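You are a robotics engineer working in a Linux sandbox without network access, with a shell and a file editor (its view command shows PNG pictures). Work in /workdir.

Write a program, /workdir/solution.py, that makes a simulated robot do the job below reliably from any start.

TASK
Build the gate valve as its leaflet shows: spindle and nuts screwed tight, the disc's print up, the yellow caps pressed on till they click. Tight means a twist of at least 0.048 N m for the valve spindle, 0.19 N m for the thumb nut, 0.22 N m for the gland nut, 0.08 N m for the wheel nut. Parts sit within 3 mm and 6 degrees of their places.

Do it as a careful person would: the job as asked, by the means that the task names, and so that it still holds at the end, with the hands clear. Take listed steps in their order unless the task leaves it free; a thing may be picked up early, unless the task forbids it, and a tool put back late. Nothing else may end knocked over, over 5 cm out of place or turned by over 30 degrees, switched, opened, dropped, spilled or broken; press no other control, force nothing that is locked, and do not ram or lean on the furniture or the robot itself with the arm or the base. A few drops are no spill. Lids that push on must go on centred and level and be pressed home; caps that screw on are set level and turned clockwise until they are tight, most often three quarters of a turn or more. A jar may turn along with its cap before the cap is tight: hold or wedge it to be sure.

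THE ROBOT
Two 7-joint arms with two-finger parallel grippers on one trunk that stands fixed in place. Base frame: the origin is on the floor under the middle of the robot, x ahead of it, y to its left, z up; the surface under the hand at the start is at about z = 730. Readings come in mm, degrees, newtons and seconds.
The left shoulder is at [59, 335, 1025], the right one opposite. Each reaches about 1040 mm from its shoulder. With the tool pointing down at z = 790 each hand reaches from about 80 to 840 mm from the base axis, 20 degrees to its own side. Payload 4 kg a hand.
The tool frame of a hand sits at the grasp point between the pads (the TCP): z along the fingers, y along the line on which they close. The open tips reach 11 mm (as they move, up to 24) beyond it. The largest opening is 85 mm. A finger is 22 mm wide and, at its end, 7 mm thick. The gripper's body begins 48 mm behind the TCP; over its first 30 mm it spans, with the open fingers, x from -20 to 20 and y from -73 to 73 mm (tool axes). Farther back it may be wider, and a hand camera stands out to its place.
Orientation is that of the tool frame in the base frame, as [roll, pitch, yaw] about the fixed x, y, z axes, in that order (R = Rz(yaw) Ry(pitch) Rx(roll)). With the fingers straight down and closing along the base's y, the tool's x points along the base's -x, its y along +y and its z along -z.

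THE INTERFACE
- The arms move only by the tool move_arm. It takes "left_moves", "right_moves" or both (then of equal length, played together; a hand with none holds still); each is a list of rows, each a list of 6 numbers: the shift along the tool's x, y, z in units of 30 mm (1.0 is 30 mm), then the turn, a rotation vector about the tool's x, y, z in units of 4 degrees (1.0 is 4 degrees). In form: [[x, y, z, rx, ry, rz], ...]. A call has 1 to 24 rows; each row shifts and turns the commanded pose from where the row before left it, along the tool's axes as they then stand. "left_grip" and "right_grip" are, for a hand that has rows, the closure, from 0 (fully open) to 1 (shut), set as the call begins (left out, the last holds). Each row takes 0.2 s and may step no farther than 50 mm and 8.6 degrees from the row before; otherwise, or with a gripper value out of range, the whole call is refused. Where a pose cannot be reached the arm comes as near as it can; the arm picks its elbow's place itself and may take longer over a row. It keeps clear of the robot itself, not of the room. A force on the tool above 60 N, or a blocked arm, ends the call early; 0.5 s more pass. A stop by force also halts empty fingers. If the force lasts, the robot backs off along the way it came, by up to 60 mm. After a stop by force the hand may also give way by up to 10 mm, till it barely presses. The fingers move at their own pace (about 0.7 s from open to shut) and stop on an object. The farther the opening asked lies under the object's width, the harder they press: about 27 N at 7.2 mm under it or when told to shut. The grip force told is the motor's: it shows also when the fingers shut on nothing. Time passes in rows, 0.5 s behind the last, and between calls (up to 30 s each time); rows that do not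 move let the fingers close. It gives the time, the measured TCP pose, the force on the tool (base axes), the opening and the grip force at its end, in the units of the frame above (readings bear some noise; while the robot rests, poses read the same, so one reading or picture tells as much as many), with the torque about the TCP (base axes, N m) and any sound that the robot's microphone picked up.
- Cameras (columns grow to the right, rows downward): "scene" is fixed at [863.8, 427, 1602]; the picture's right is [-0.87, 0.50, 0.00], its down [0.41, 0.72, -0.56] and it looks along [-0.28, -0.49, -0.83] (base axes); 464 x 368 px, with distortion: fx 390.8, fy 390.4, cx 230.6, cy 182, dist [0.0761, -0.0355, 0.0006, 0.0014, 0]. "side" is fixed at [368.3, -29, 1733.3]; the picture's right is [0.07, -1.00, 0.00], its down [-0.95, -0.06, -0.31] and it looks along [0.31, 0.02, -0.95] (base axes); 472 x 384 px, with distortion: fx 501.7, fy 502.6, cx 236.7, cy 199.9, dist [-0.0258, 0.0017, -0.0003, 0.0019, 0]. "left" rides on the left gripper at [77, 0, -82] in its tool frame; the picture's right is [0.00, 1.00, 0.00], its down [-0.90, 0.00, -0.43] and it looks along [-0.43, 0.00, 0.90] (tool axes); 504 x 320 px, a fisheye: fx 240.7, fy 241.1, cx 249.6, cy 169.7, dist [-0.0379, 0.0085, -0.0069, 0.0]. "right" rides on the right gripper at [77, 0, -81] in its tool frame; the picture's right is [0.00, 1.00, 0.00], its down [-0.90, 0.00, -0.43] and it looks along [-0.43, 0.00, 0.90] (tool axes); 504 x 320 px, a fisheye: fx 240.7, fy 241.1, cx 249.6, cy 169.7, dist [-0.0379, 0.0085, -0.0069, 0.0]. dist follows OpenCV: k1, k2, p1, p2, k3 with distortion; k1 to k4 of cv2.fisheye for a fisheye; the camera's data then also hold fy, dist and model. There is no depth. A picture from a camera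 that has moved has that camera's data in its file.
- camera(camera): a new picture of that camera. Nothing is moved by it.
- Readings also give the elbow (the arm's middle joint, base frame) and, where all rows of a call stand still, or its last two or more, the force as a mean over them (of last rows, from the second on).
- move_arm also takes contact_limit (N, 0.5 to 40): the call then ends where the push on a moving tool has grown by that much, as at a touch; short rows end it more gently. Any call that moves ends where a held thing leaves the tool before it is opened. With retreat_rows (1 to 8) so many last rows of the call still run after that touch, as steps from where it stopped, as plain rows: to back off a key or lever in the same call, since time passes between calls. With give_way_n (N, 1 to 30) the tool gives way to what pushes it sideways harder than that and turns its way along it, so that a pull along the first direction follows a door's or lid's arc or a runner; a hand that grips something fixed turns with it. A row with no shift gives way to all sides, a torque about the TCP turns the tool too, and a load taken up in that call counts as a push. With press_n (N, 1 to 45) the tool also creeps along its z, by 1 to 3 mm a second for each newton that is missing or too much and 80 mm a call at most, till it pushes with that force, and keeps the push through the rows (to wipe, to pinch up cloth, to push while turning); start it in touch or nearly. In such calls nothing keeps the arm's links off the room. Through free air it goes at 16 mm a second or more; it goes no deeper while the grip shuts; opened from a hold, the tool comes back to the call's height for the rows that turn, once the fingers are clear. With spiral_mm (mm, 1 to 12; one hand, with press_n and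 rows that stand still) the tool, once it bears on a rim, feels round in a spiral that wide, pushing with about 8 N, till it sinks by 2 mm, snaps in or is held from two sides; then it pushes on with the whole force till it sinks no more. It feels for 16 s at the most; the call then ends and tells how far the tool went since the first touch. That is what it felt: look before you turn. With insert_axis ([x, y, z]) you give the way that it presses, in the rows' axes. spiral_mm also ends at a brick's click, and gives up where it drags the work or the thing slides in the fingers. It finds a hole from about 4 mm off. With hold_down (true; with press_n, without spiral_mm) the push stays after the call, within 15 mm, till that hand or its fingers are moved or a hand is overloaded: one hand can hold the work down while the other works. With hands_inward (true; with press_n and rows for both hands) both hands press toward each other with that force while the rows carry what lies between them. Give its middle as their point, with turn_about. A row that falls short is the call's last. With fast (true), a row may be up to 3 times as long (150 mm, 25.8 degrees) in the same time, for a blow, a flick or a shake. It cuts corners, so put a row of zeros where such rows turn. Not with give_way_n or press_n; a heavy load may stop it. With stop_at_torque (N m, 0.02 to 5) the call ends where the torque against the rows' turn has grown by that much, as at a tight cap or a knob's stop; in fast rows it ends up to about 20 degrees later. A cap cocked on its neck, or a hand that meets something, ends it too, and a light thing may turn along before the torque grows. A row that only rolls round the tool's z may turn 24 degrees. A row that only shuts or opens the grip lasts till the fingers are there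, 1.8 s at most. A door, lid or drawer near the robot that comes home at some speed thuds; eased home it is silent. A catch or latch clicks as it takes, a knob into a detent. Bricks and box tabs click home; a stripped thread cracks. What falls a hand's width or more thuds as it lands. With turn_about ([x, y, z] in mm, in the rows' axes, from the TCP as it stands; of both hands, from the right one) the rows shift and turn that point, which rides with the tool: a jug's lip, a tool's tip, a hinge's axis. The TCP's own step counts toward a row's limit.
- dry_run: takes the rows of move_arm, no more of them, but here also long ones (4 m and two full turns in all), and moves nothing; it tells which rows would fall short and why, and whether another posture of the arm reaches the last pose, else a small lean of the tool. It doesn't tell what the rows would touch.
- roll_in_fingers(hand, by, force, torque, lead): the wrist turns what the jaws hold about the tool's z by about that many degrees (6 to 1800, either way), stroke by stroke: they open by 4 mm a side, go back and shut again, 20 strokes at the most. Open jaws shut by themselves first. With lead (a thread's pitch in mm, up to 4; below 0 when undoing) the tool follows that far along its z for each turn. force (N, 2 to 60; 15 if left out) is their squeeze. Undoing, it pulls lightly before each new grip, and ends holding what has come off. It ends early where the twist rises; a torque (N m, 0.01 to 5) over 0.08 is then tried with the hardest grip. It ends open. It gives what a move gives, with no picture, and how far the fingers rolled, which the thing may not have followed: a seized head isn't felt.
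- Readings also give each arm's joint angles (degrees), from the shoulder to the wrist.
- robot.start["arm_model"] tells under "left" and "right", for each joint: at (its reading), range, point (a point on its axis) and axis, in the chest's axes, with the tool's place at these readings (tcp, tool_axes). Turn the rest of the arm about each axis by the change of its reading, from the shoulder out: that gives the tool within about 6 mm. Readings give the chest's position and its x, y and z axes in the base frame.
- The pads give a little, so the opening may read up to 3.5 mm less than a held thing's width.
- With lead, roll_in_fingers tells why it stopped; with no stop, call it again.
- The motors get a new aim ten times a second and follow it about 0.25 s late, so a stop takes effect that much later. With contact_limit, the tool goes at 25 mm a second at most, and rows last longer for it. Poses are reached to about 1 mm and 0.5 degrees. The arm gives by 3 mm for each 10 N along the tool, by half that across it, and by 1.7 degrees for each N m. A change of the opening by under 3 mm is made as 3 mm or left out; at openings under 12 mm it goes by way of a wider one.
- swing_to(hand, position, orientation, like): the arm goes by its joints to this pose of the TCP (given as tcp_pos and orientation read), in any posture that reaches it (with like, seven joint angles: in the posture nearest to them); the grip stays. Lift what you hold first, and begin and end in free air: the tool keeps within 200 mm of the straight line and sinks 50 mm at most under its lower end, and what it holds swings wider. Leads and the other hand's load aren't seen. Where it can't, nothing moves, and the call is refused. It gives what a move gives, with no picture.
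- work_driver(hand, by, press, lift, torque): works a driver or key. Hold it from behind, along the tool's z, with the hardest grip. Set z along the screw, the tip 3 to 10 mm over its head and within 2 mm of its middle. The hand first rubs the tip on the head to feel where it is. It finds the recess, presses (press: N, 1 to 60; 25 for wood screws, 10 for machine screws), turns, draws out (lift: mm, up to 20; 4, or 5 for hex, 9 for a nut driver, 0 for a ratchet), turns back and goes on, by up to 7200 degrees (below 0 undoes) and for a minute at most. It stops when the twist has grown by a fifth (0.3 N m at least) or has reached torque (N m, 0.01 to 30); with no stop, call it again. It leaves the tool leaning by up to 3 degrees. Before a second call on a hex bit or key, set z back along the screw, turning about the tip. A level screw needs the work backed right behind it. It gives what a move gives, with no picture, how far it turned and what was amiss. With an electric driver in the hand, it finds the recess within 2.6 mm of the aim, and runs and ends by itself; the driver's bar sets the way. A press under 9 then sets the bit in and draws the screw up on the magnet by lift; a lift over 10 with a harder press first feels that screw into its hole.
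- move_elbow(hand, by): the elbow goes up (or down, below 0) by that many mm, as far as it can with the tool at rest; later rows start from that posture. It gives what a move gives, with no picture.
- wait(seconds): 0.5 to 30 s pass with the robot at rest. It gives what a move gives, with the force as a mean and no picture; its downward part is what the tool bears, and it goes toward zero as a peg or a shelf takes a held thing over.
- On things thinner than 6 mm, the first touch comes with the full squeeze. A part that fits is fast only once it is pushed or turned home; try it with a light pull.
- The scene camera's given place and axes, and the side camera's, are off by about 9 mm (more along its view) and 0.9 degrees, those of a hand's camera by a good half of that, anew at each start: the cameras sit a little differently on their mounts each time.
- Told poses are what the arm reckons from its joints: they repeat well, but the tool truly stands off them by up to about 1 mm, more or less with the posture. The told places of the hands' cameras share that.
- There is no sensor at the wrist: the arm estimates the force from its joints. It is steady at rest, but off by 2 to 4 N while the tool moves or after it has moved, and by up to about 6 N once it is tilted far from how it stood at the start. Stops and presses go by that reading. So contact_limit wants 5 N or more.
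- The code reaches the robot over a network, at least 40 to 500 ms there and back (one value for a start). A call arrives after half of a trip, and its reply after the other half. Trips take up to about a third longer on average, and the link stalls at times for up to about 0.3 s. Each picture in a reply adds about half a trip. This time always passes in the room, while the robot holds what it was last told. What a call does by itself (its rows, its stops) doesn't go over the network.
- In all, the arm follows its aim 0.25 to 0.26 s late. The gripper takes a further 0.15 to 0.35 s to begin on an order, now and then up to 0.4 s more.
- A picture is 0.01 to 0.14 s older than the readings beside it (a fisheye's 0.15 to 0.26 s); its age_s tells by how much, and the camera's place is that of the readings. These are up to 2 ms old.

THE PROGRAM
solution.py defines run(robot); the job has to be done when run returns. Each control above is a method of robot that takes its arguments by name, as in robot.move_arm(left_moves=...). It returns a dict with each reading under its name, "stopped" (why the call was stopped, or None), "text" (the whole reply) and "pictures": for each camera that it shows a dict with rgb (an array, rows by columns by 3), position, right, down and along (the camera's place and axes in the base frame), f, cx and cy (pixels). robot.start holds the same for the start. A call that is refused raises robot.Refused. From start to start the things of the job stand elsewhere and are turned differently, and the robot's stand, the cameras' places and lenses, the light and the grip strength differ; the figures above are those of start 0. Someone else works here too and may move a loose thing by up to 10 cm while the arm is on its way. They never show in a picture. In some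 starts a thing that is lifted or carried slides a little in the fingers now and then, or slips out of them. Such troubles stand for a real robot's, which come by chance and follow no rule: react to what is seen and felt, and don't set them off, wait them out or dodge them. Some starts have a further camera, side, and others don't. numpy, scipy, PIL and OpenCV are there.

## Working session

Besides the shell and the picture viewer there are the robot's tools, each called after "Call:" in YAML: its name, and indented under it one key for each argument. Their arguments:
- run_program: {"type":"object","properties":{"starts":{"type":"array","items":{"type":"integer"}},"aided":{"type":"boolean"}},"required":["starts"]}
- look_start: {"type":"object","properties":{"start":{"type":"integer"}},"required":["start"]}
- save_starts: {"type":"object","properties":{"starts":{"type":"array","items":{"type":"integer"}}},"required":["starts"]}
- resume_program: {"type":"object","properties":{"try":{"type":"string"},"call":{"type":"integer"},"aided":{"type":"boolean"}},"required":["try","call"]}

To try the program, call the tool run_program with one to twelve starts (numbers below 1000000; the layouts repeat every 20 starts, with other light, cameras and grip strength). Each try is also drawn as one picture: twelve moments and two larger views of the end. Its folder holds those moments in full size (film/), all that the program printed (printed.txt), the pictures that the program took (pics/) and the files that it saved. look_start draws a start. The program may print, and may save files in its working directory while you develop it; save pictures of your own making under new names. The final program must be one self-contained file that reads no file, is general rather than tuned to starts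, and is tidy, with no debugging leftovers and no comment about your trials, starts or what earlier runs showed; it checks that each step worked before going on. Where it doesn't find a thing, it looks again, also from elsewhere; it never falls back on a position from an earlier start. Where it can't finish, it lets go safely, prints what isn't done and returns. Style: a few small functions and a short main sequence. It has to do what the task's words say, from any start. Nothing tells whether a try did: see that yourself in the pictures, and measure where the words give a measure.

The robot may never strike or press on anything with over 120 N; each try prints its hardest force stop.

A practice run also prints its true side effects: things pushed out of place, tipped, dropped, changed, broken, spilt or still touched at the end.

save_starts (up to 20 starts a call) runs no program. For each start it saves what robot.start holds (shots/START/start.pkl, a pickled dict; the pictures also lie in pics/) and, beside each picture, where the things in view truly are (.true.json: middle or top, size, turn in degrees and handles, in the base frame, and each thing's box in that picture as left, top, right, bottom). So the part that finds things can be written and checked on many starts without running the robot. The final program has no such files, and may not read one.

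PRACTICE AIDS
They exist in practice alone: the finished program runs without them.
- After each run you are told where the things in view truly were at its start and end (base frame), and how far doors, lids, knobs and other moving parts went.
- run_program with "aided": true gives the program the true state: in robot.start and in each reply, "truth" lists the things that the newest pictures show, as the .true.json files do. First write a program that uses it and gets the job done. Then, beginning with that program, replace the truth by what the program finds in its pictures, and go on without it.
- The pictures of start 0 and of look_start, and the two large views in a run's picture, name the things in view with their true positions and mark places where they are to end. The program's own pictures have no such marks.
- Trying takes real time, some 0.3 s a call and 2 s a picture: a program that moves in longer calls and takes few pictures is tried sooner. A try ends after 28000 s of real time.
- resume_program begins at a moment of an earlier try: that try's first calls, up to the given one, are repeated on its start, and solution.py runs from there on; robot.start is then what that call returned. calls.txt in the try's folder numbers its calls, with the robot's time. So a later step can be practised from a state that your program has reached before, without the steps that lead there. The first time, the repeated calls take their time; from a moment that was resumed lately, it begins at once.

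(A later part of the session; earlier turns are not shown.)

View /workdir/view/s0_side.png

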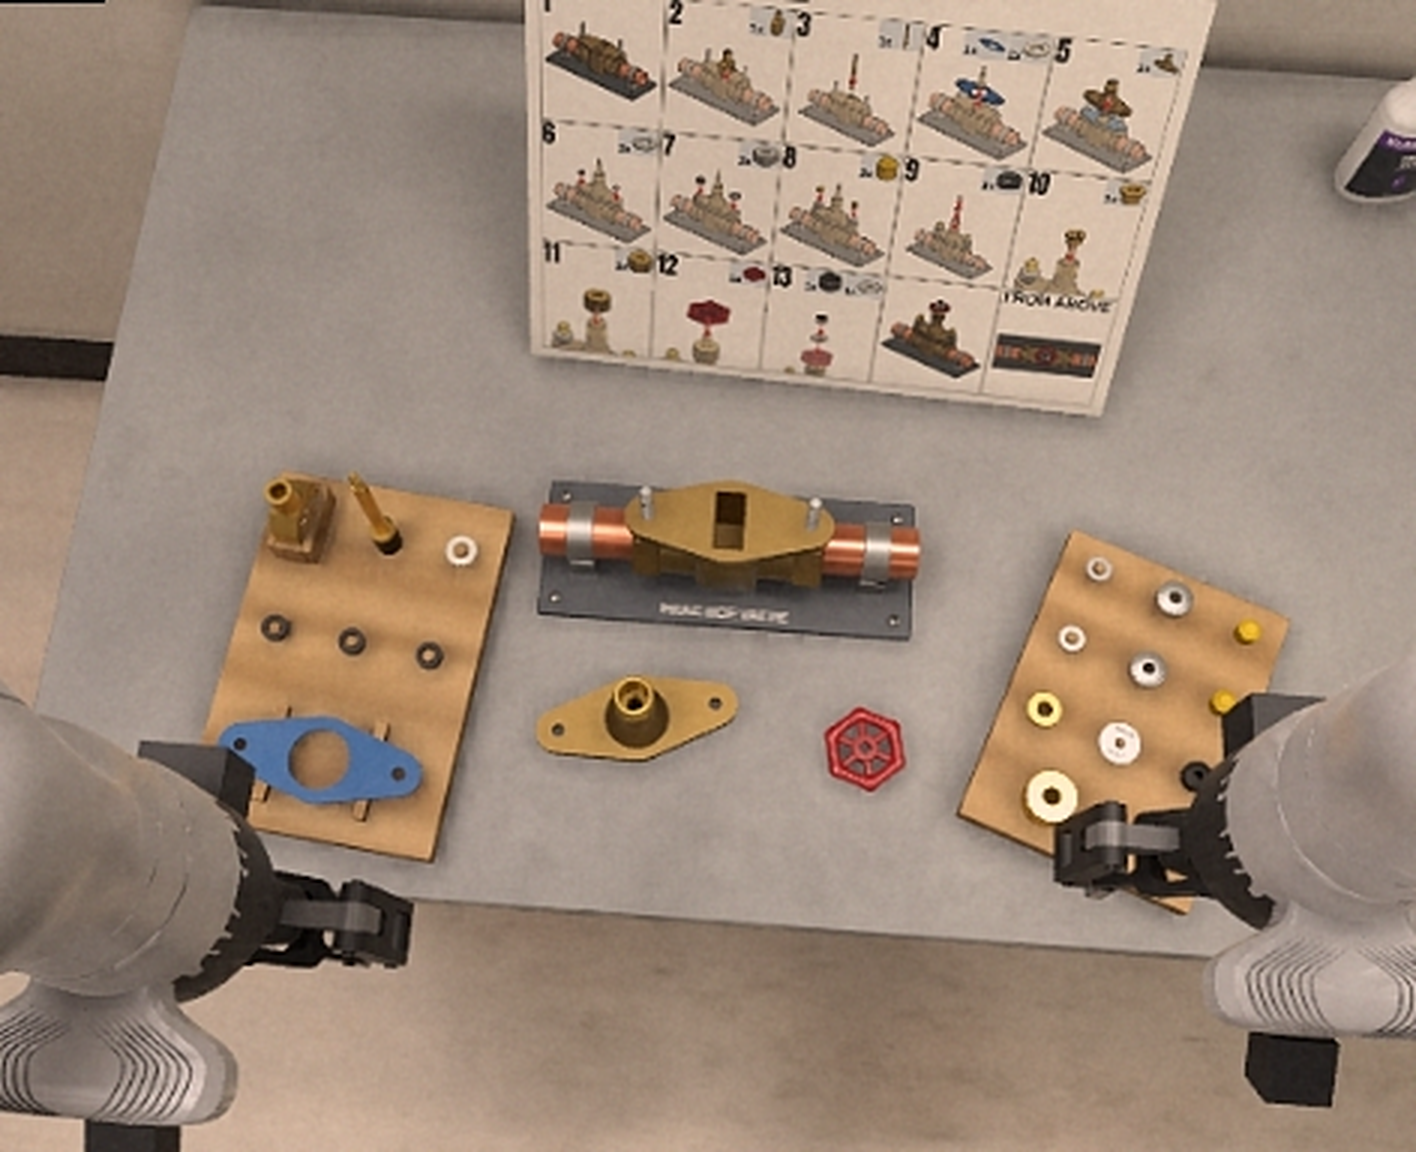

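View /workdir/view/s0_scene.png

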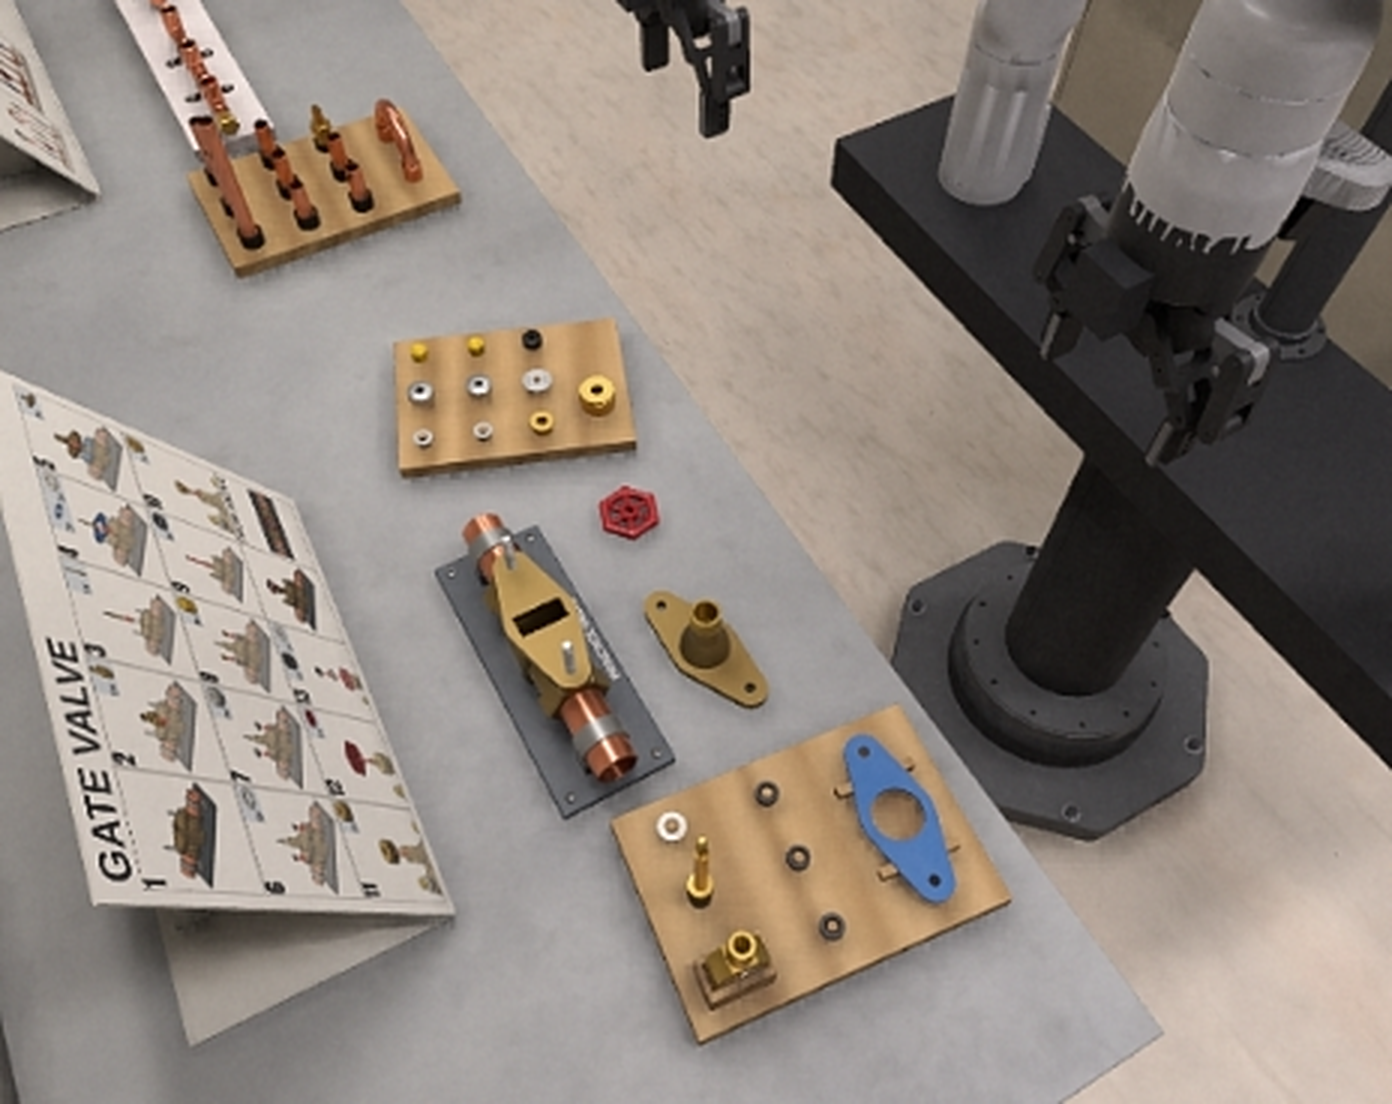

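View /workdir/runs/002_start1/pics/000_side.png

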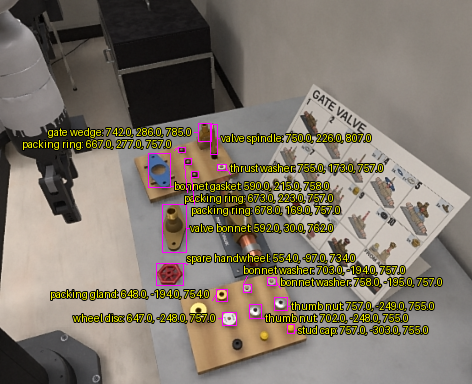

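```bash
cd /workdir; python3 - <<'EOF'
import pickle, json, glob
from PIL import Image, ImageDraw
for grp in range(2):
    W=Image.new('RGB',(464*4,368*3))
    for i in range(10):
        s=grp*10+i
        d=pickle.load(open(f'/workdir/shots/{s}/start.pkl','rb'))
        im=Image.fromarray(d['pictures']['scene']['rgb']); ImageDraw.Draw(im).text((5,5),str(s),fill=(255,0,0))
        W.paste(im,((i%4)*464,(i//4)*368))
    W.save(f'view/scenes{grp}.png')
for s in range(20):
    T={}
    for f in glob.glob(f'shots/{s}/pics/*.true.json'):
        for t in json.load(open(f))['things']:
            T[(t['name'],tuple(t.get('centre',t.get('top',[]))))]=t
    print('---',s,len(T))
    if s<3:
        for k in sorted(T): print('  ',k,T[k]['size'],T[k]['yaw'],T[k]['tilt'],T[k]['foot_top_z'],{a:b for a,b in T[k].items() if a not in ('name','centre','size','yaw','tilt','foot_top_z','box')})
    else:
        print('  ',[(k[0],k[1],T[k]['yaw']) for k in sorted(T) if k[0] in ('valve bonnet','spare handwheel','bonnet gasket','wheel disc','valve spindle')], set(k[0] for k in T)-set(['gate wedge','thrust washer','bonnet gasket','valve bonnet','bonnet washer','packing ring','packing gland','spare handwheel','wheel disc','valve spindle','thumb nut','stud cap']))
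EOF
```

```text
--- 0 16
   ('bonnet gasket', (571.0, 238.0, 758.0)) [138.0, 58.0, 3.0] -96.0 0 [757.0, 760.0] {}
   ('bonnet washer', (692.0, -257.0, 757.0)) [18.0, 18.0, 2.0] -110.0 0 [756.0, 758.0] {}
   ('bonnet washer', (744.0, -276.0, 757.0)) [18.0, 18.0, 2.0] -110.0 0 [756.0, 758.0] {}
   ('gate wedge', (735.0, 276.0, 785.0)) [19.0, 40.0, 74.0] -96.0 2 [747.0, 823.0] {}
   ('packing gland', (640.0, -238.0, 754.0)) [23.0, 23.0, 13.0] -110.0 0 [748.0, 761.0] {}
   ('packing ring', (648.0, 176.0, 757.0)) [18.0, 18.0, 6.0] -96.0 0 [754.0, 760.0] {}
   ('packing ring', (654.0, 229.0, 757.0)) [18.0, 18.0, 6.0] -96.0 0 [754.0, 760.0] {}
   ('packing ring', (660.0, 283.0, 757.0)) [18.0, 18.0, 6.0] -96.0 0 [754.0, 760.0] {}
   ('spare handwheel', (611.0, -122.0, 734.0)) [58.0, 52.0, 9.0] -49.0 0 [730.0, 739.0] {}
   ('stud cap', (706.0, -377.0, 755.0)) [15.0, 15.0, 15.0] -110.0 0 [748.0, 763.0] {}
   ('thrust washer', (724.0, 163.0, 757.0)) [22.0, 22.0, 3.0] -96.0 0 [756.0, 759.0] {}
   ('thumb nut', (673.0, -307.0, 755.0)) [25.0, 25.0, 14.0] -110.0 0 [748.0, 762.0] {}
   ('thumb nut', (725.0, -326.0, 755.0)) [25.0, 25.0, 14.0] -110.0 0 [748.0, 762.0] {}
   ('valve bonnet', (621.0, 33.0, 762.0)) [138.0, 58.0, 65.0] -76.0 0 [730.0, 795.0] {}
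   ('valve spindle', (730.0, 216.0, 807.0)) [18.0, 18.0, 118.0] -96.0 0 [748.0, 866.0] {}
   ('wheel disc', (622.0, -288.0, 757.0)) [28.0, 28.0, 2.0] -110.0 0 [756.0, 758.0] {}
--- 1 16
   ('bonnet gasket', (590.0, 215.0, 758.0)) [138.0, 58.0, 3.0] -84.0 0 [757.0, 760.0] {}
   ('bonnet washer', (703.0, -194.0, 757.0)) [18.0, 18.0, 2.0] -91.0 0 [756.0, 758.0] {}
   ('bonnet washer', (758.0, -195.0, 757.0)) [18.0, 18.0, 2.0] -91.0 0 [756.0, 758.0] {}
   ('gate wedge', (742.0, 286.0, 785.0)) [19.0, 40.0, 74.0] -84.0 2 [747.0, 823.0] {}
   ('packing gland', (648.0, -194.0, 754.0)) [23.0, 23.0, 13.0] -91.0 0 [748.0, 761.0] {}
   ('packing ring', (667.0, 277.0, 757.0)) [18.0, 18.0, 6.0] -84.0 0 [754.0, 760.0] {}
   ('packing ring', (673.0, 223.0, 757.0)) [18.0, 18.0, 6.0] -84.0 0 [754.0, 760.0] {}
   ('packing ring', (678.0, 169.0, 757.0)) [18.0, 18.0, 6.0] -84.0 0 [754.0, 760.0] {}
   ('spare handwheel', (554.0, -97.0, 734.0)) [58.0, 52.0, 9.0] -79.0 0 [730.0, 739.0] {}
   ('stud cap', (757.0, -303.0, 755.0)) [15.0, 15.0, 15.0] -91.0 0 [748.0, 763.0] {}
   ('thrust washer', (755.0, 173.0, 757.0)) [22.0, 22.0, 3.0] -84.0 0 [756.0, 759.0] {}
   ('thumb nut', (702.0, -248.0, 755.0)) [25.0, 25.0, 14.0] -91.0 0 [748.0, 762.0] {}
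   ('thumb nut', (757.0, -249.0, 755.0)) [25.0, 25.0, 14.0] -91.0 0 [748.0, 762.0] {}
   ('valve bonnet', (592.0, 30.0, 762.0)) [138.0, 58.0, 65.0] -103.0 0 [730.0, 795.0] {}
   ('valve spindle', (750.0, 226.0, 807.0)) [18.0, 18.0, 118.0] -84.0 0 [748.0, 866.0] {}
   ('wheel disc', (647.0, -248.0, 757.0)) [28.0, 28.0, 2.0] -91.0 0 [756.0, 758.0] {}
--- 2 16
   ('bonnet gasket', (584.0, 266.0, 758.0)) [138.0, 58.0, 3.0] -95.0 0 [757.0, 760.0] {}
   ('bonnet washer', (672.0, -230.0, 757.0)) [18.0, 18.0, 2.0] -83.0 0 [756.0, 758.0] {}
   ('bonnet washer', (727.0, -223.0, 757.0)) [18.0, 18.0, 2.0] -83.0 0 [756.0, 758.0] {}
   ('gate wedge', (747.0, 306.0, 785.0)) [19.0, 40.0, 74.0] -95.0 2 [747.0, 823.0] {}
   ('packing gland', (618.0, -236.0, 754.0)) [23.0, 23.0, 13.0] -83.0 0 [748.0, 761.0] {}
   ('packing ring', (662.0, 205.0, 757.0)) [18.0, 18.0, 6.0] -95.0 0 [754.0, 760.0] {}
   ('packing ring', (667.0, 258.0, 757.0)) [18.0, 18.0, 6.0] -95.0 0 [754.0, 760.0] {}
   ('packing ring', (672.0, 312.0, 757.0)) [18.0, 18.0, 6.0] -95.0 0 [754.0, 760.0] {}
   ('spare handwheel', (578.0, -124.0, 734.0)) [58.0, 52.0, 9.0] -96.0 0 [730.0, 739.0] {}
   ('stud cap', (740.0, -331.0, 755.0)) [15.0, 15.0, 15.0] -83.0 0 [748.0, 763.0] {}
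   ('thrust washer', (739.0, 194.0, 757.0)) [22.0, 22.0, 3.0] -95.0 0 [756.0, 759.0] {}
   ('thumb nut', (679.0, -284.0, 755.0)) [25.0, 25.0, 14.0] -83.0 0 [748.0, 762.0] {}
   ('thumb nut', (733.0, -277.0, 755.0)) [25.0, 25.0, 14.0] -83.0 0 [748.0, 762.0] {}
   ('valve bonnet', (589.0, 18.0, 762.0)) [138.0, 58.0, 65.0] -79.0 0 [730.0, 795.0] {}
   ('valve spindle', (743.0, 246.0, 807.0)) [18.0, 18.0, 118.0] -95.0 0 [748.0, 866.0] {}
   ('wheel disc', (624.0, -290.0, 757.0)) [28.0, 28.0, 2.0] -83.0 0 [756.0, 758.0] {}
--- 3 16
   [('bonnet gasket', (610.0, 230.0, 758.0), -90.0), ('spare handwheel', (563.0, -108.0, 734.0), -68.0), ('valve bonnet', (616.0, 26.0, 762.0), -88.0), ('valve spindle', (770.0, 224.0, 807.0), -90.0), ('wheel disc', (676.0, -299.0, 757.0), -93.0)] set()
--- 4 16
   [('bonnet gasket', (578.0, 241.0, 758.0), -98.0), ('spare handwheel', (609.0, -159.0, 734.0), -88.0), ('valve bonnet', (590.0, 39.0, 762.0), -95.0), ('valve spindle', (736.0, 215.0, 807.0), -98.0), ('wheel disc', (643.0, -302.0, 757.0), -100.0)] set()
--- 5 16
   [('bonnet gasket', (624.0, 314.0, 758.0), -120.0), ('spare handwheel', (592.0, -112.0, 734.0), -62.0), ('valve bonnet', (595.0, 26.0, 762.0), -90.0), ('valve spindle', (760.0, 229.0, 807.0), -120.0), ('wheel disc', (669.0, -293.0, 757.0), -128.0)] set()
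--- 6 16
   [('bonnet gasket', (603.0, 269.0, 758.0), -99.0), ('spare handwheel', (619.0, -120.0, 734.0), -57.0), ('valve bonnet', (586.0, 14.0, 762.0), -79.0), ('valve spindle', (760.0, 240.0, 807.0), -99.0), ('wheel disc', (637.0, -282.0, 757.0), -100.0)] set()
--- 7 16
   [('bonnet gasket', (570.0, 233.0, 758.0), -89.0), ('spare handwheel', (575.0, -90.0, 734.0), -100.0), ('valve bonnet', (568.0, 44.0, 762.0), -78.0), ('valve spindle', (730.0, 230.0, 807.0), -89.0), ('wheel disc', (634.0, -283.0, 757.0), -125.0)] set()
--- 8 16
   [('bonnet gasket', (598.0, 225.0, 758.0), -76.0), ('spare handwheel', (566.0, -112.0, 734.0), -74.0), ('valve bonnet', (567.0, 19.0, 762.0), -92.0), ('valve spindle', (754.0, 260.0, 807.0), -76.0), ('wheel disc', (645.0, -280.0, 757.0), -97.0)] set()
--- 9 16
   [('bonnet gasket', (616.0, 231.0, 758.0), -86.0), ('spare handwheel', (610.0, -112.0, 734.0), -73.0), ('valve bonnet', (572.0, 24.0, 762.0), -59.0), ('valve spindle', (776.0, 238.0, 807.0), -86.0), ('wheel disc', (644.0, -255.0, 757.0), -98.0)] set()
--- 10 16
   [('bonnet gasket', (607.0, 238.0, 758.0), -73.0), ('spare handwheel', (577.0, -82.0, 734.0), -62.0), ('valve bonnet', (569.0, 50.0, 762.0), -77.0), ('valve spindle', (761.0, 279.0, 807.0), -73.0), ('wheel disc', (615.0, -278.0, 757.0), -86.0)] set()
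--- 11 16
   [('bonnet gasket', (602.0, 275.0, 758.0), -94.0), ('spare handwheel', (558.0, -119.0, 734.0), -85.0), ('valve bonnet', (620.0, 39.0, 762.0), -84.0), ('valve spindle', (761.0, 258.0, 807.0), -94.0), ('wheel disc', (645.0, -259.0, 757.0), -90.0)] set()
--- 12 16
   [('bonnet gasket', (558.0, 249.0, 758.0), -89.0), ('spare handwheel', (597.0, -69.0, 734.0), -88.0), ('valve bonnet', (589.0, 64.0, 762.0), -105.0), ('valve spindle', (718.0, 245.0, 807.0), -89.0), ('wheel disc', (645.0, -287.0, 757.0), -97.0)] set()
--- 13 16
   [('bonnet gasket', (594.0, 209.0, 758.0), -84.0), ('spare handwheel', (604.0, -123.0, 734.0), -54.0), ('valve bonnet', (624.0, 26.0, 762.0), -82.0), ('valve spindle', (753.0, 222.0, 807.0), -84.0), ('wheel disc', (668.0, -294.0, 757.0), -89.0)] set()
--- 14 16
   [('bonnet gasket', (570.0, 229.0, 758.0), -86.0), ('spare handwheel', (576.0, -123.0, 734.0), -48.0), ('valve bonnet', (604.0, 22.0, 762.0), -78.0), ('valve spindle', (730.0, 236.0, 807.0), -86.0), ('wheel disc', (646.0, -284.0, 757.0), -106.0)] set()
--- 15 16
   [('bonnet gasket', (604.0, 262.0, 758.0), -91.0), ('spare handwheel', (566.0, -121.0, 734.0), -105.0), ('valve bonnet', (567.0, 15.0, 762.0), -95.0), ('valve spindle', (764.0, 253.0, 807.0), -91.0), ('wheel disc', (642.0, -304.0, 757.0), -80.0)] set()
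--- 16 16
   [('bonnet gasket', (621.0, 294.0, 758.0), -107.0), ('spare handwheel', (638.0, -98.0, 734.0), -77.0), ('valve bonnet', (589.0, 49.0, 762.0), -103.0), ('valve spindle', (772.0, 241.0, 807.0), -107.0), ('wheel disc', (654.0, -260.0, 757.0), -91.0)] set()
--- 17 16
   [('bonnet gasket', (584.0, 277.0, 758.0), -109.0), ('spare handwheel', (553.0, -103.0, 734.0), -75.0), ('valve bonnet', (635.0, 13.0, 762.0), -86.0), ('valve spindle', (734.0, 221.0, 807.0), -109.0), ('wheel disc', (649.0, -267.0, 757.0), -89.0)] set()
--- 18 16
   [('bonnet gasket', (601.0, 272.0, 758.0), -108.0), ('spare handwheel', (576.0, -103.0, 734.0), -67.0), ('valve bonnet', (599.0, 24.0, 762.0), -78.0), ('valve spindle', (752.0, 218.0, 807.0), -108.0), ('wheel disc', (621.0, -275.0, 757.0), -78.0)] set()
--- 19 16
   [('bonnet gasket', (604.0, 284.0, 758.0), -101.0), ('spare handwheel', (578.0, -90.0, 734.0), -75.0), ('valve bonnet', (639.0, 73.0, 762.0), -85.0), ('valve spindle', (761.0, 250.0, 807.0), -101.0), ('wheel disc', (634.0, -288.0, 757.0), -76.0)] set()
```

View /workdir/view/scenes0.png

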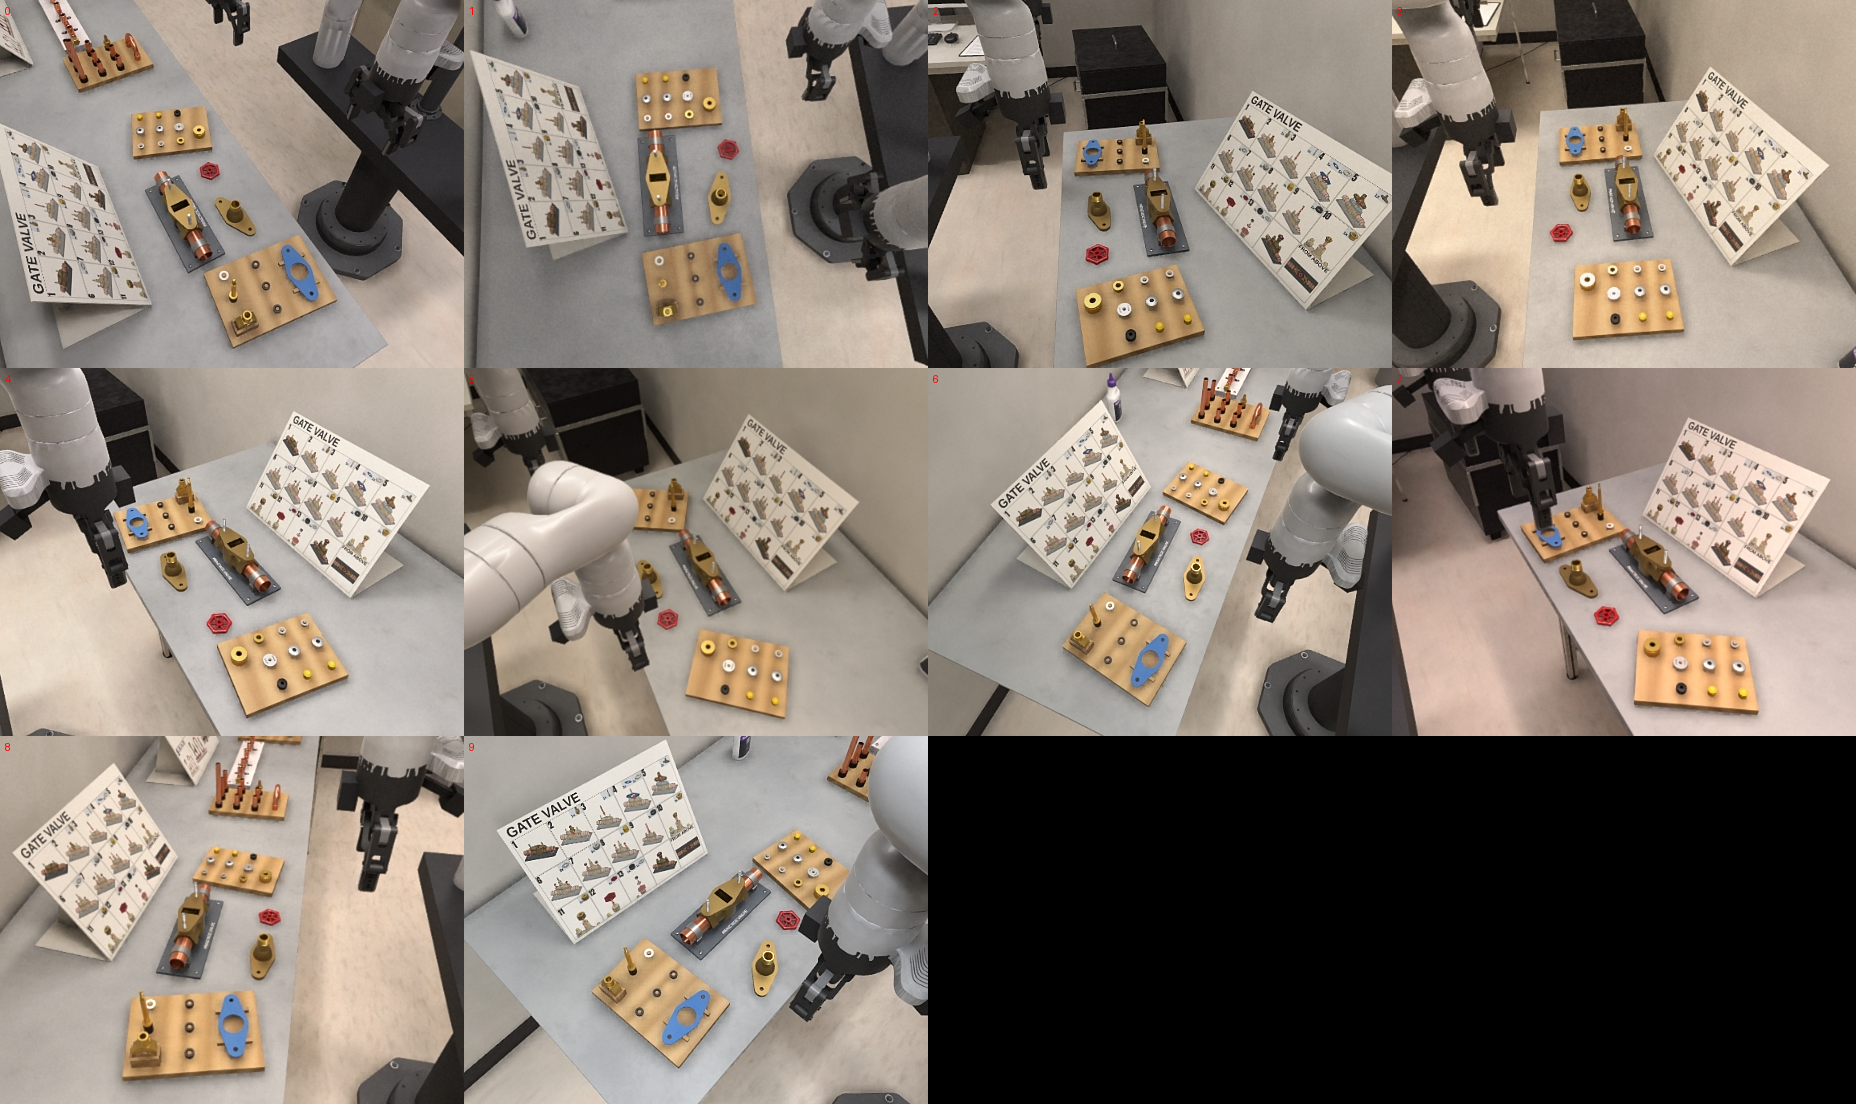

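View /workdir/view/scenes1.png

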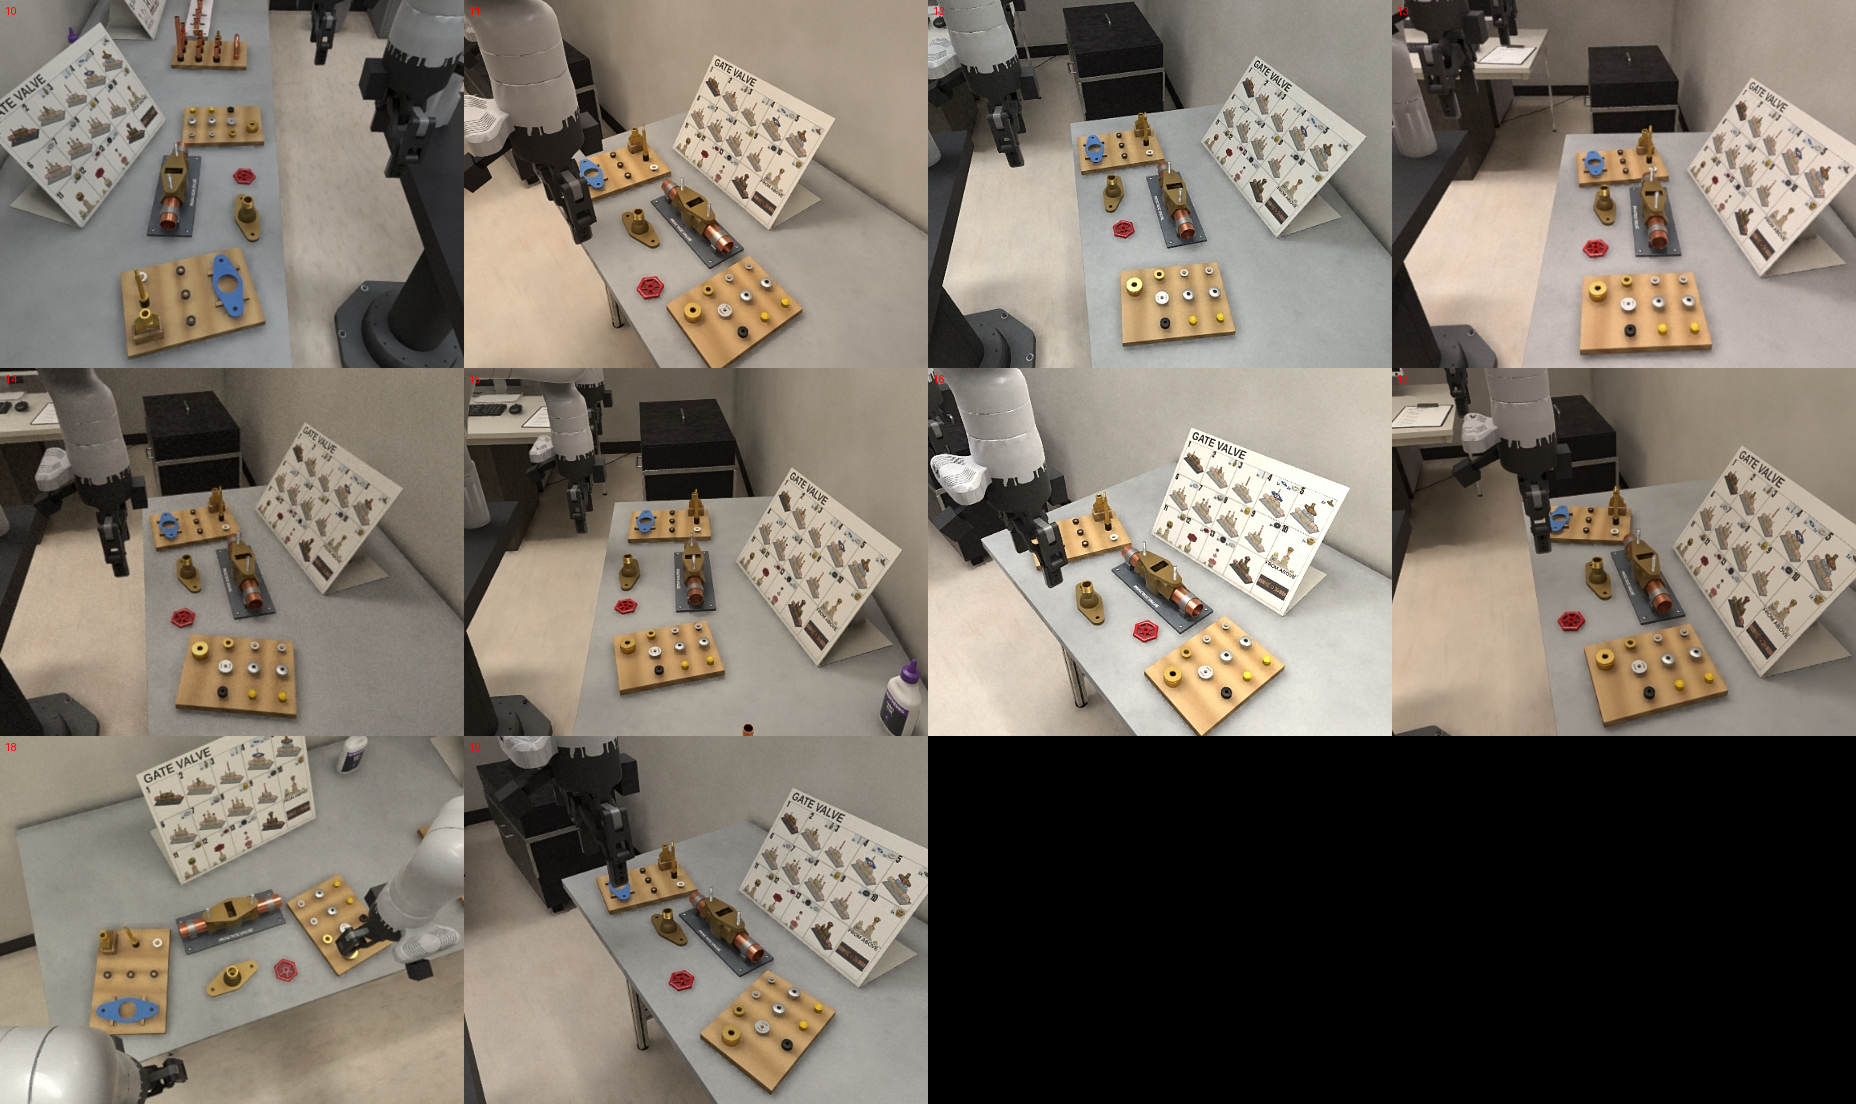

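```bash
cd /workdir; cat > tools/geo.py <<'EOF'
import numpy as np, cv2, json, pickle
def K(c): return np.array([[c['f'],0,c['cx']],[0,c.get('fy',c['f']),c['cy']],[0,0,1.]])
def Rc(c): return np.array([c['right'],c['down'],c['along']],float)
def ray(c,uv):
    uv=np.array(uv,float).reshape(-1,1,2)
    if c['model']=='fisheye': n=cv2.fisheye.undistortPoints(uv,K(c),np.array(c['dist'],float))
    else: n=cv2.undistortPoints(uv,K(c),np.array(c['dist'],float))
    n=n.reshape(-1,2); d=np.c_[n,np.ones(len(n))]@Rc(c)
    return d/np.linalg.norm(d,axis=1,keepdims=True)
def proj(c,P):
    P=(np.array(P,float).reshape(-1,3)-np.array(c['position']))@Rc(c).T
    if c['model']=='fisheye':
        r=np.hypot(P[:,0],P[:,1]); th=np.arctan2(r,P[:,2]); k=c['dist']
        td=th*(1+k[0]*th**2+k[1]*th**4+k[2]*th**6+k[3]*th**8); s=td/np.maximum(r,1e-9)
        return np.c_[c['f']*P[:,0]*s+c['cx'],c['fy']*P[:,1]*s+c['cy']]
    return cv2.projectPoints(P,np.zeros(3),np.zeros(3),K(c),np.array(c['dist'],float))[0].reshape(-1,2)
def tri(obs):
    A=np.zeros((3,3));b=np.zeros(3)
    for c,uv in obs:
        d=ray(c,uv)[0];M=np.eye(3)-np.outer(d,d);A+=M;b+=M@np.array(c['position'])
    return np.linalg.solve(A,b)
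def onz(c,uv,z):
    d=ray(c,uv);p=np.array(c['position']);return p+d*((z-p[2])/d[:,2:3])
EOF
python3 - <<'EOF'
import sys; sys.path.insert(0,'/workdir/tools')
from geo import *
d=pickle.load(open('/workdir/shots/0/start.pkl','rb'))['pictures']
sc,si=d['scene'],d['side']
f=lambda x,y:((x+.5)/3-.5,(y+.5)/3-.5)
print('leaflet bl',tri([(sc,f(453,912)),(si,f(531,355))]))
print('leaflet br',tri([(sc,f(297,502)),(si,f(1101,414))]))
print('leaflet 1',tri([(sc,f(152,885)),(si,f(548,6))]))
print('leaflet 5',tri([(sc,f(44,464)),(si,f(1064,50))]))
print('studL',tri([(sc,f(567,644)),(si,f(646,490))]))
print('studR',tri([(sc,f(506,539)),(si,f(816,502))]))
print('slot',tri([(sc,f(539,617)),(si,f(730,520))]))
print('tray',tri([(sc,f(611,826)),(si,f(515,511))]),tri([(sc,f(896,706)),(si,f(433,861))]))
EOF
```

```text
leaflet bl [873.58567114 126.61665508 766.49085427]
leaflet br [ 851.723229   -278.33402369  764.56071903]
leaflet 1 [1001.7896347   108.75715057  977.7299392 ]
leaflet 5 [ 985.33302275 -204.76263084  982.00282495]
studL [728.80509574  29.55195937 872.38922845]
studR [728.10881252 -75.50002935 871.50859581]
slot [728.97044862 -23.61448001 832.29308892]
tray [750.27433758 125.89088464 768.01314187] [508.3564594  151.19388299 766.18471901]
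```

```bash
cd /workdir; cat > tools/explib.py <<'EOF'
import numpy as np, cv2, pickle, time
from scipy.spatial.transform import Rotation as Rot
DOWN=np.diag([-1.,1,-1])
def ori(yaw=0,pitch=0,roll=0):
    # yaw about base z; pitch>0 tilts the fingers forward (away from the camera side)
    return Rot.from_euler('z',yaw,degrees=True).as_matrix()@Rot.from_euler('y',-pitch,degrees=True).as_matrix()@Rot.from_euler('x',roll,degrees=True).as_matrix()@DOWN
class Arm:
    def __init__(s,robot,name):
        s.robot,s.name=robot,name; s.take(robot.start); s.sync()
    def take(s,r):
        n=s.name; s.r=r
        s.p=np.array(r[n+'_tcp_pos'],float); s.R=Rot.from_euler('xyz',r[n+'_orientation'],degrees=True).as_matrix()
        s.F=np.array(r[n+'_force']); s.T=np.array(r[n+'_torque']); s.w=r[n+'_gripper_width']; s.g=r[n+'_gripper_force']
    def sync(s): s.cp,s.cR=s.p.copy(),s.R.copy()
    def rows(s,p,R,step,turn):
        d=np.array(p,float)-s.cp; rv=Rot.from_matrix(s.cR.T@R).as_rotvec(degrees=True)
        n=max(1,int(np.ceil(max(np.linalg.norm(d)/step,np.linalg.norm(rv)/turn)-1e-6)))
        out=[];Rk=s.cR.copy()
        for i in range(n):
            out.append([*(Rk.T@d/n/30),*(rv/n/4)]); Rk=Rk@Rot.from_rotvec(rv/n,degrees=True).as_matrix()
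        return [[float(a) for a in r] for r in out]
    def send(s,rows,grip=None,**kw):
        a={s.name+'_moves':rows,**kw}
        if grip is not None: a[s.name+'_grip']=float(grip)
        r=s.robot.move_arm(**a); s.take(r); return r
    def go(s,p,R=None,grip=None,step=40,turn=8,still=0,**kw):
        R=s.cR if R is None else R
        rows=s.rows(p,R,step,turn)+[[0.]*6]*still
        for i in range(0,len(rows),24):
            r=s.send(rows[i:i+24],grip,**kw)
            if r['stopped']: s.sync(); return r
        s.cp,s.cR=np.array(p,float),R.copy()
        return r
    def err(s): return (s.p-s.cp).round(2), Rot.from_matrix(s.R@s.cR.T).as_rotvec(degrees=True).round(2)
    def look(s):
        r=s.robot.camera(camera=s.name); return r['pictures'][s.name]
    def view(s,target,dist,yaw=0,pitch=0,roll=0,**kw):
        R=ori(yaw,pitch,roll); al=R@np.array([-0.43,0,0.903]); cam=np.array(target,float)-al*dist
        return s.go(cam-R@np.array([77,0,-82.]),R,**kw)
EOF
cat > solution.py <<'EOF'
import sys, os
sys.path.insert(0,'/workdir/tools')
from explib import *
def run(robot):
    print(os.getcwd(), [a for a in dir(robot) if not a.startswith('_')])
    R=Arm(robot,'right'); L=Arm(robot,'left')
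    pics=[]
    r=R.go([600,-120,1080],ori(0,33)); print(r['text'], r.keys(), r['pictures'].keys()); print(R.err())
    R.view([935,-75,865],290,0,33); print(R.err(),R.r['stopped']); pics.append(R.look())
    for (x,z) in [(975,930),(930,860),(890,795)]:
        for y in [30,-75,-180]:
            R.view([x+(y+75)*0.055,y,z],175,-3,33 if z>800 else 20); print(R.p,R.err(),R.r['stopped']); pics.append(R.look())
    pickle.dump(pics,open('leaf.pkl','wb'))
    print(robot.camera(camera='right')['text'])
EOF
```

```text
(no output)
```

Call:
run_program:
  starts: [0]

```text
start 0: the program ran to its end; ended at 25 s after 22 calls; force stops 0; side effects: none; picture: runs/003_start0/film.png
truly, at the start (base frame, mm): gate wedge middle [735.0, 276.0, 785.0], turned -96.0 degrees; thrust washer middle [724.0, 163.0, 757.0], turned -96.0 degrees; bonnet gasket middle [571.0, 238.0, 758.0], turned -96.0 degrees; valve bonnet middle [621.0, 33.0, 762.0], turned -76.0 degrees; bonnet washer middle [744.0, -276.0, 757.0], turned -110.0 degrees; bonnet washer middle [692.0, -257.0, 757.0], turned -110.0 degrees; packing ring middle [660.0, 283.0, 757.0], turned -96.0 degrees; packing ring middle [654.0, 229.0, 757.0], turned -96.0 degrees; packing ring middle [648.0, 176.0, 757.0], turned -96.0 degrees; packing gland middle [640.0, -238.0, 754.0], turned -110.0 degrees; spare handwheel middle [611.0, -122.0, 734.0], turned -49.0 degrees; wheel disc middle [622.0, -288.0, 757.0], turned -110.0 degrees; valve spindle middle [730.0, 216.0, 807.0], turned -96.0 degrees; thumb nut middle [725.0, -326.0, 755.0], turned -110.0 degrees; stud cap middle [706.0, -377.0, 755.0], turned -110.0 degrees; thumb nut middle [673.0, -307.0, 755.0], turned -110.0 degrees
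truly, at the end (base frame, mm): gate wedge middle [735.0, 276.0, 785.0], turned -96.0 degrees; thrust washer middle [724.0, 163.0, 757.0], turned -96.0 degrees; bonnet gasket middle [571.0, 238.0, 758.0], turned -96.0 degrees; valve bonnet middle [621.0, 33.0, 762.0], turned -76.0 degrees; bonnet washer middle [744.0, -276.0, 757.0], turned -110.0 degrees; bonnet washer middle [692.0, -257.0, 757.0], turned -110.0 degrees; packing ring middle [660.0, 283.0, 757.0], turned -96.0 degrees; packing ring middle [654.0, 229.0, 757.0], turned -96.0 degrees; packing ring middle [648.0, 176.0, 757.0], turned -96.0 degrees; packing gland middle [640.0, -238.0, 754.0], turned -110.0 degrees; spare handwheel middle [611.0, -122.0, 734.0], turned -49.0 degrees; wheel disc middle [622.0, -288.0, 757.0], turned -110.0 degrees; valve spindle middle [730.0, 216.0, 807.0], turned -96.0 degrees; thumb nut middle [725.0, -326.0, 755.0], turned -110.0 degrees; stud cap middle [706.0, -377.0, 755.0], turned -110.0 degrees; thumb nut middle [673.0, -307.0, 755.0], turned -110.0 degrees
/workdir/runs/003_start0 ['Refused', 'start']
time_s: 1.7
left_tcp_pos: [429.7, 164.7, 1086.4]
left_orientation: [180.0, 0.0, -179.9]
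left_force: [-0.5, 0.4, 1.0]
left_torque: [-0.12, -0.13, 0.0]
left_gripper_width: 85.1
left_gripper_force: 0.0
left_joint angles: [-10.0, 18.3, -47.4, 83.2, 13.5, 84.3, 142.6]
left_elbow: [185.0, 358.8, 1425.9]
right_tcp_pos: [600.0, -119.7, 1079.8]
right_orientation: [-179.7, 32.5, -180.0]
right_force: [-2.3, -4.0, -0.7]
right_torque: [0.44, -0.31, 0.34]
right_gripper_width: 85.1
right_gripper_force: 0.2
right_joint angles: [-7.6, 27.4, -57.3, 86.8, 52.4, 60.5, 118.0]
right_elbow: [246.1, -363.1, 1400.9]
right joints allow a turn about the tool's z of: [320.0, -60.0]
chest position: [0.0, 0.2, 1024.9]
chest axes: [[1.0, 0.0, 0.0], [0.0, 1.0, 0.0], [0.0, 0.0, 1.0]] dict_keys(['stopped', 'text', 'time_s', 'left_tcp_pos', 'left_orientation', 'left_force', 'left_torque', 'left_gripper_width', 'left_gripper_force', 'left_joint angles', 'left_elbow', 'right_tcp_pos', 'right_orientation', 'right_force', 'right_torque', 'right_gripper_width', 'right_gripper_force', 'right_joint angles', 'right_elbow', "right joints allow a turn about the tool's z of", 'chest position', 'chest axes', 'pictures']) dict_keys([])
(array([ 0. ,  0.3, -0.2]), array([-0.25,  0.5 , -0.16]))
(array([ 0.57,  0.4 , -0.67]), array([-0.08,  0.1 , -0.15])) None
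[858.6 -29.  991.5] (array([-82.29, -61.09,  -3.21]), array([ 0.08, -0.1 ,  1.85])) None
[ 855.8 -133.6  991. ] (array([-79.32, -60.69,  -3.71]), array([ 0.08, -0.2 ,  1.75])) None
[ 853.4 -238.6  991.1] (array([-75.94, -60.69,  -3.61]), array([ 0.16, -0.21,  1.91])) None
[814.4 -31.5 921.2] (array([-81.49, -63.59,  -3.51]), array([-0.01, -0.2 ,  1.7 ])) None
[ 811.2 -135.1  920.4] (array([-78.92, -62.19,  -4.31]), array([ 0.08, -0.2 ,  1.95])) None
[ 809.3 -240.7  919.4] (array([-75.04, -62.79,  -5.31]), array([-0. , -0.1,  1.7])) None
[790.5 -31.6 862.3] (array([-80.95, -62.87,  -4.74]), array([-0.29, -0.09,  1.5 ])) None
[ 787.3 -137.7  862.4] (array([-78.38, -63.97,  -4.64]), array([-0. , -0.1,  1.6])) None
[ 784.5 -242.4  862.4] (array([-75.4 , -63.67,  -4.64]), array([ 0.09, -0.2 ,  1.73])) None
taken
```

```bash
cd /workdir; ls runs/003_start0 runs/003_start0/pics; cat runs/003_start0/calls.txt | head -30; python3 - <<'EOF'
import pickle
from PIL import Image
P=pickle.load(open('runs/003_start0/leaf.pkl','rb'))
W=Image.new('RGB',(504*3,320*3))
for i,p in enumerate(P[1:]): W.paste(Image.fromarray(p['rgb']),((i%3)*504,(i//3)*320))
W.save('view/a.png')
im=Image.fromarray(P[0]['rgb']); im.resize((1512,960),Image.LANCZOS).save('view/b.png')
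EOF
```

```text
runs/003_start0:
calls.txt
film
film.png
leaf.pkl
pics
printed.txt
solution.py

runs/003_start0/pics:
000_left.json
000_left.png
000_right.json
000_right.png
000_scene.json
000_scene.png
000_side.json
000_side.png
003_right.json
003_right.png
006_right.json
006_right.png
008_right.json
008_right.png
010_right.json
010_right.png
013_right.json
013_right.png
015_right.json
015_right.png
017_right.json
017_right.png
020_right.json
020_right.png
022_right.json
022_right.png
024_right.json
024_right.png
025_right.json
025_right.png
1 1.7 s move_arm
2 3.6 s move_arm
3 3.9 s camera
4 6.1 s move_arm
5 6.3 s camera
6 8.3 s move_arm
7 8.5 s camera
8 10.1 s move_arm
9 10.3 s camera
10 13.2 s move_arm
11 13.5 s camera
12 15.0 s move_arm
13 15.3 s camera
14 17.6 s move_arm
15 17.9 s camera
16 20.0 s move_arm
17 20.3 s camera
18 22.0 s move_arm
19 22.3 s camera
20 24.0 s move_arm
21 24.3 s camera
22 24.7 s camera
```

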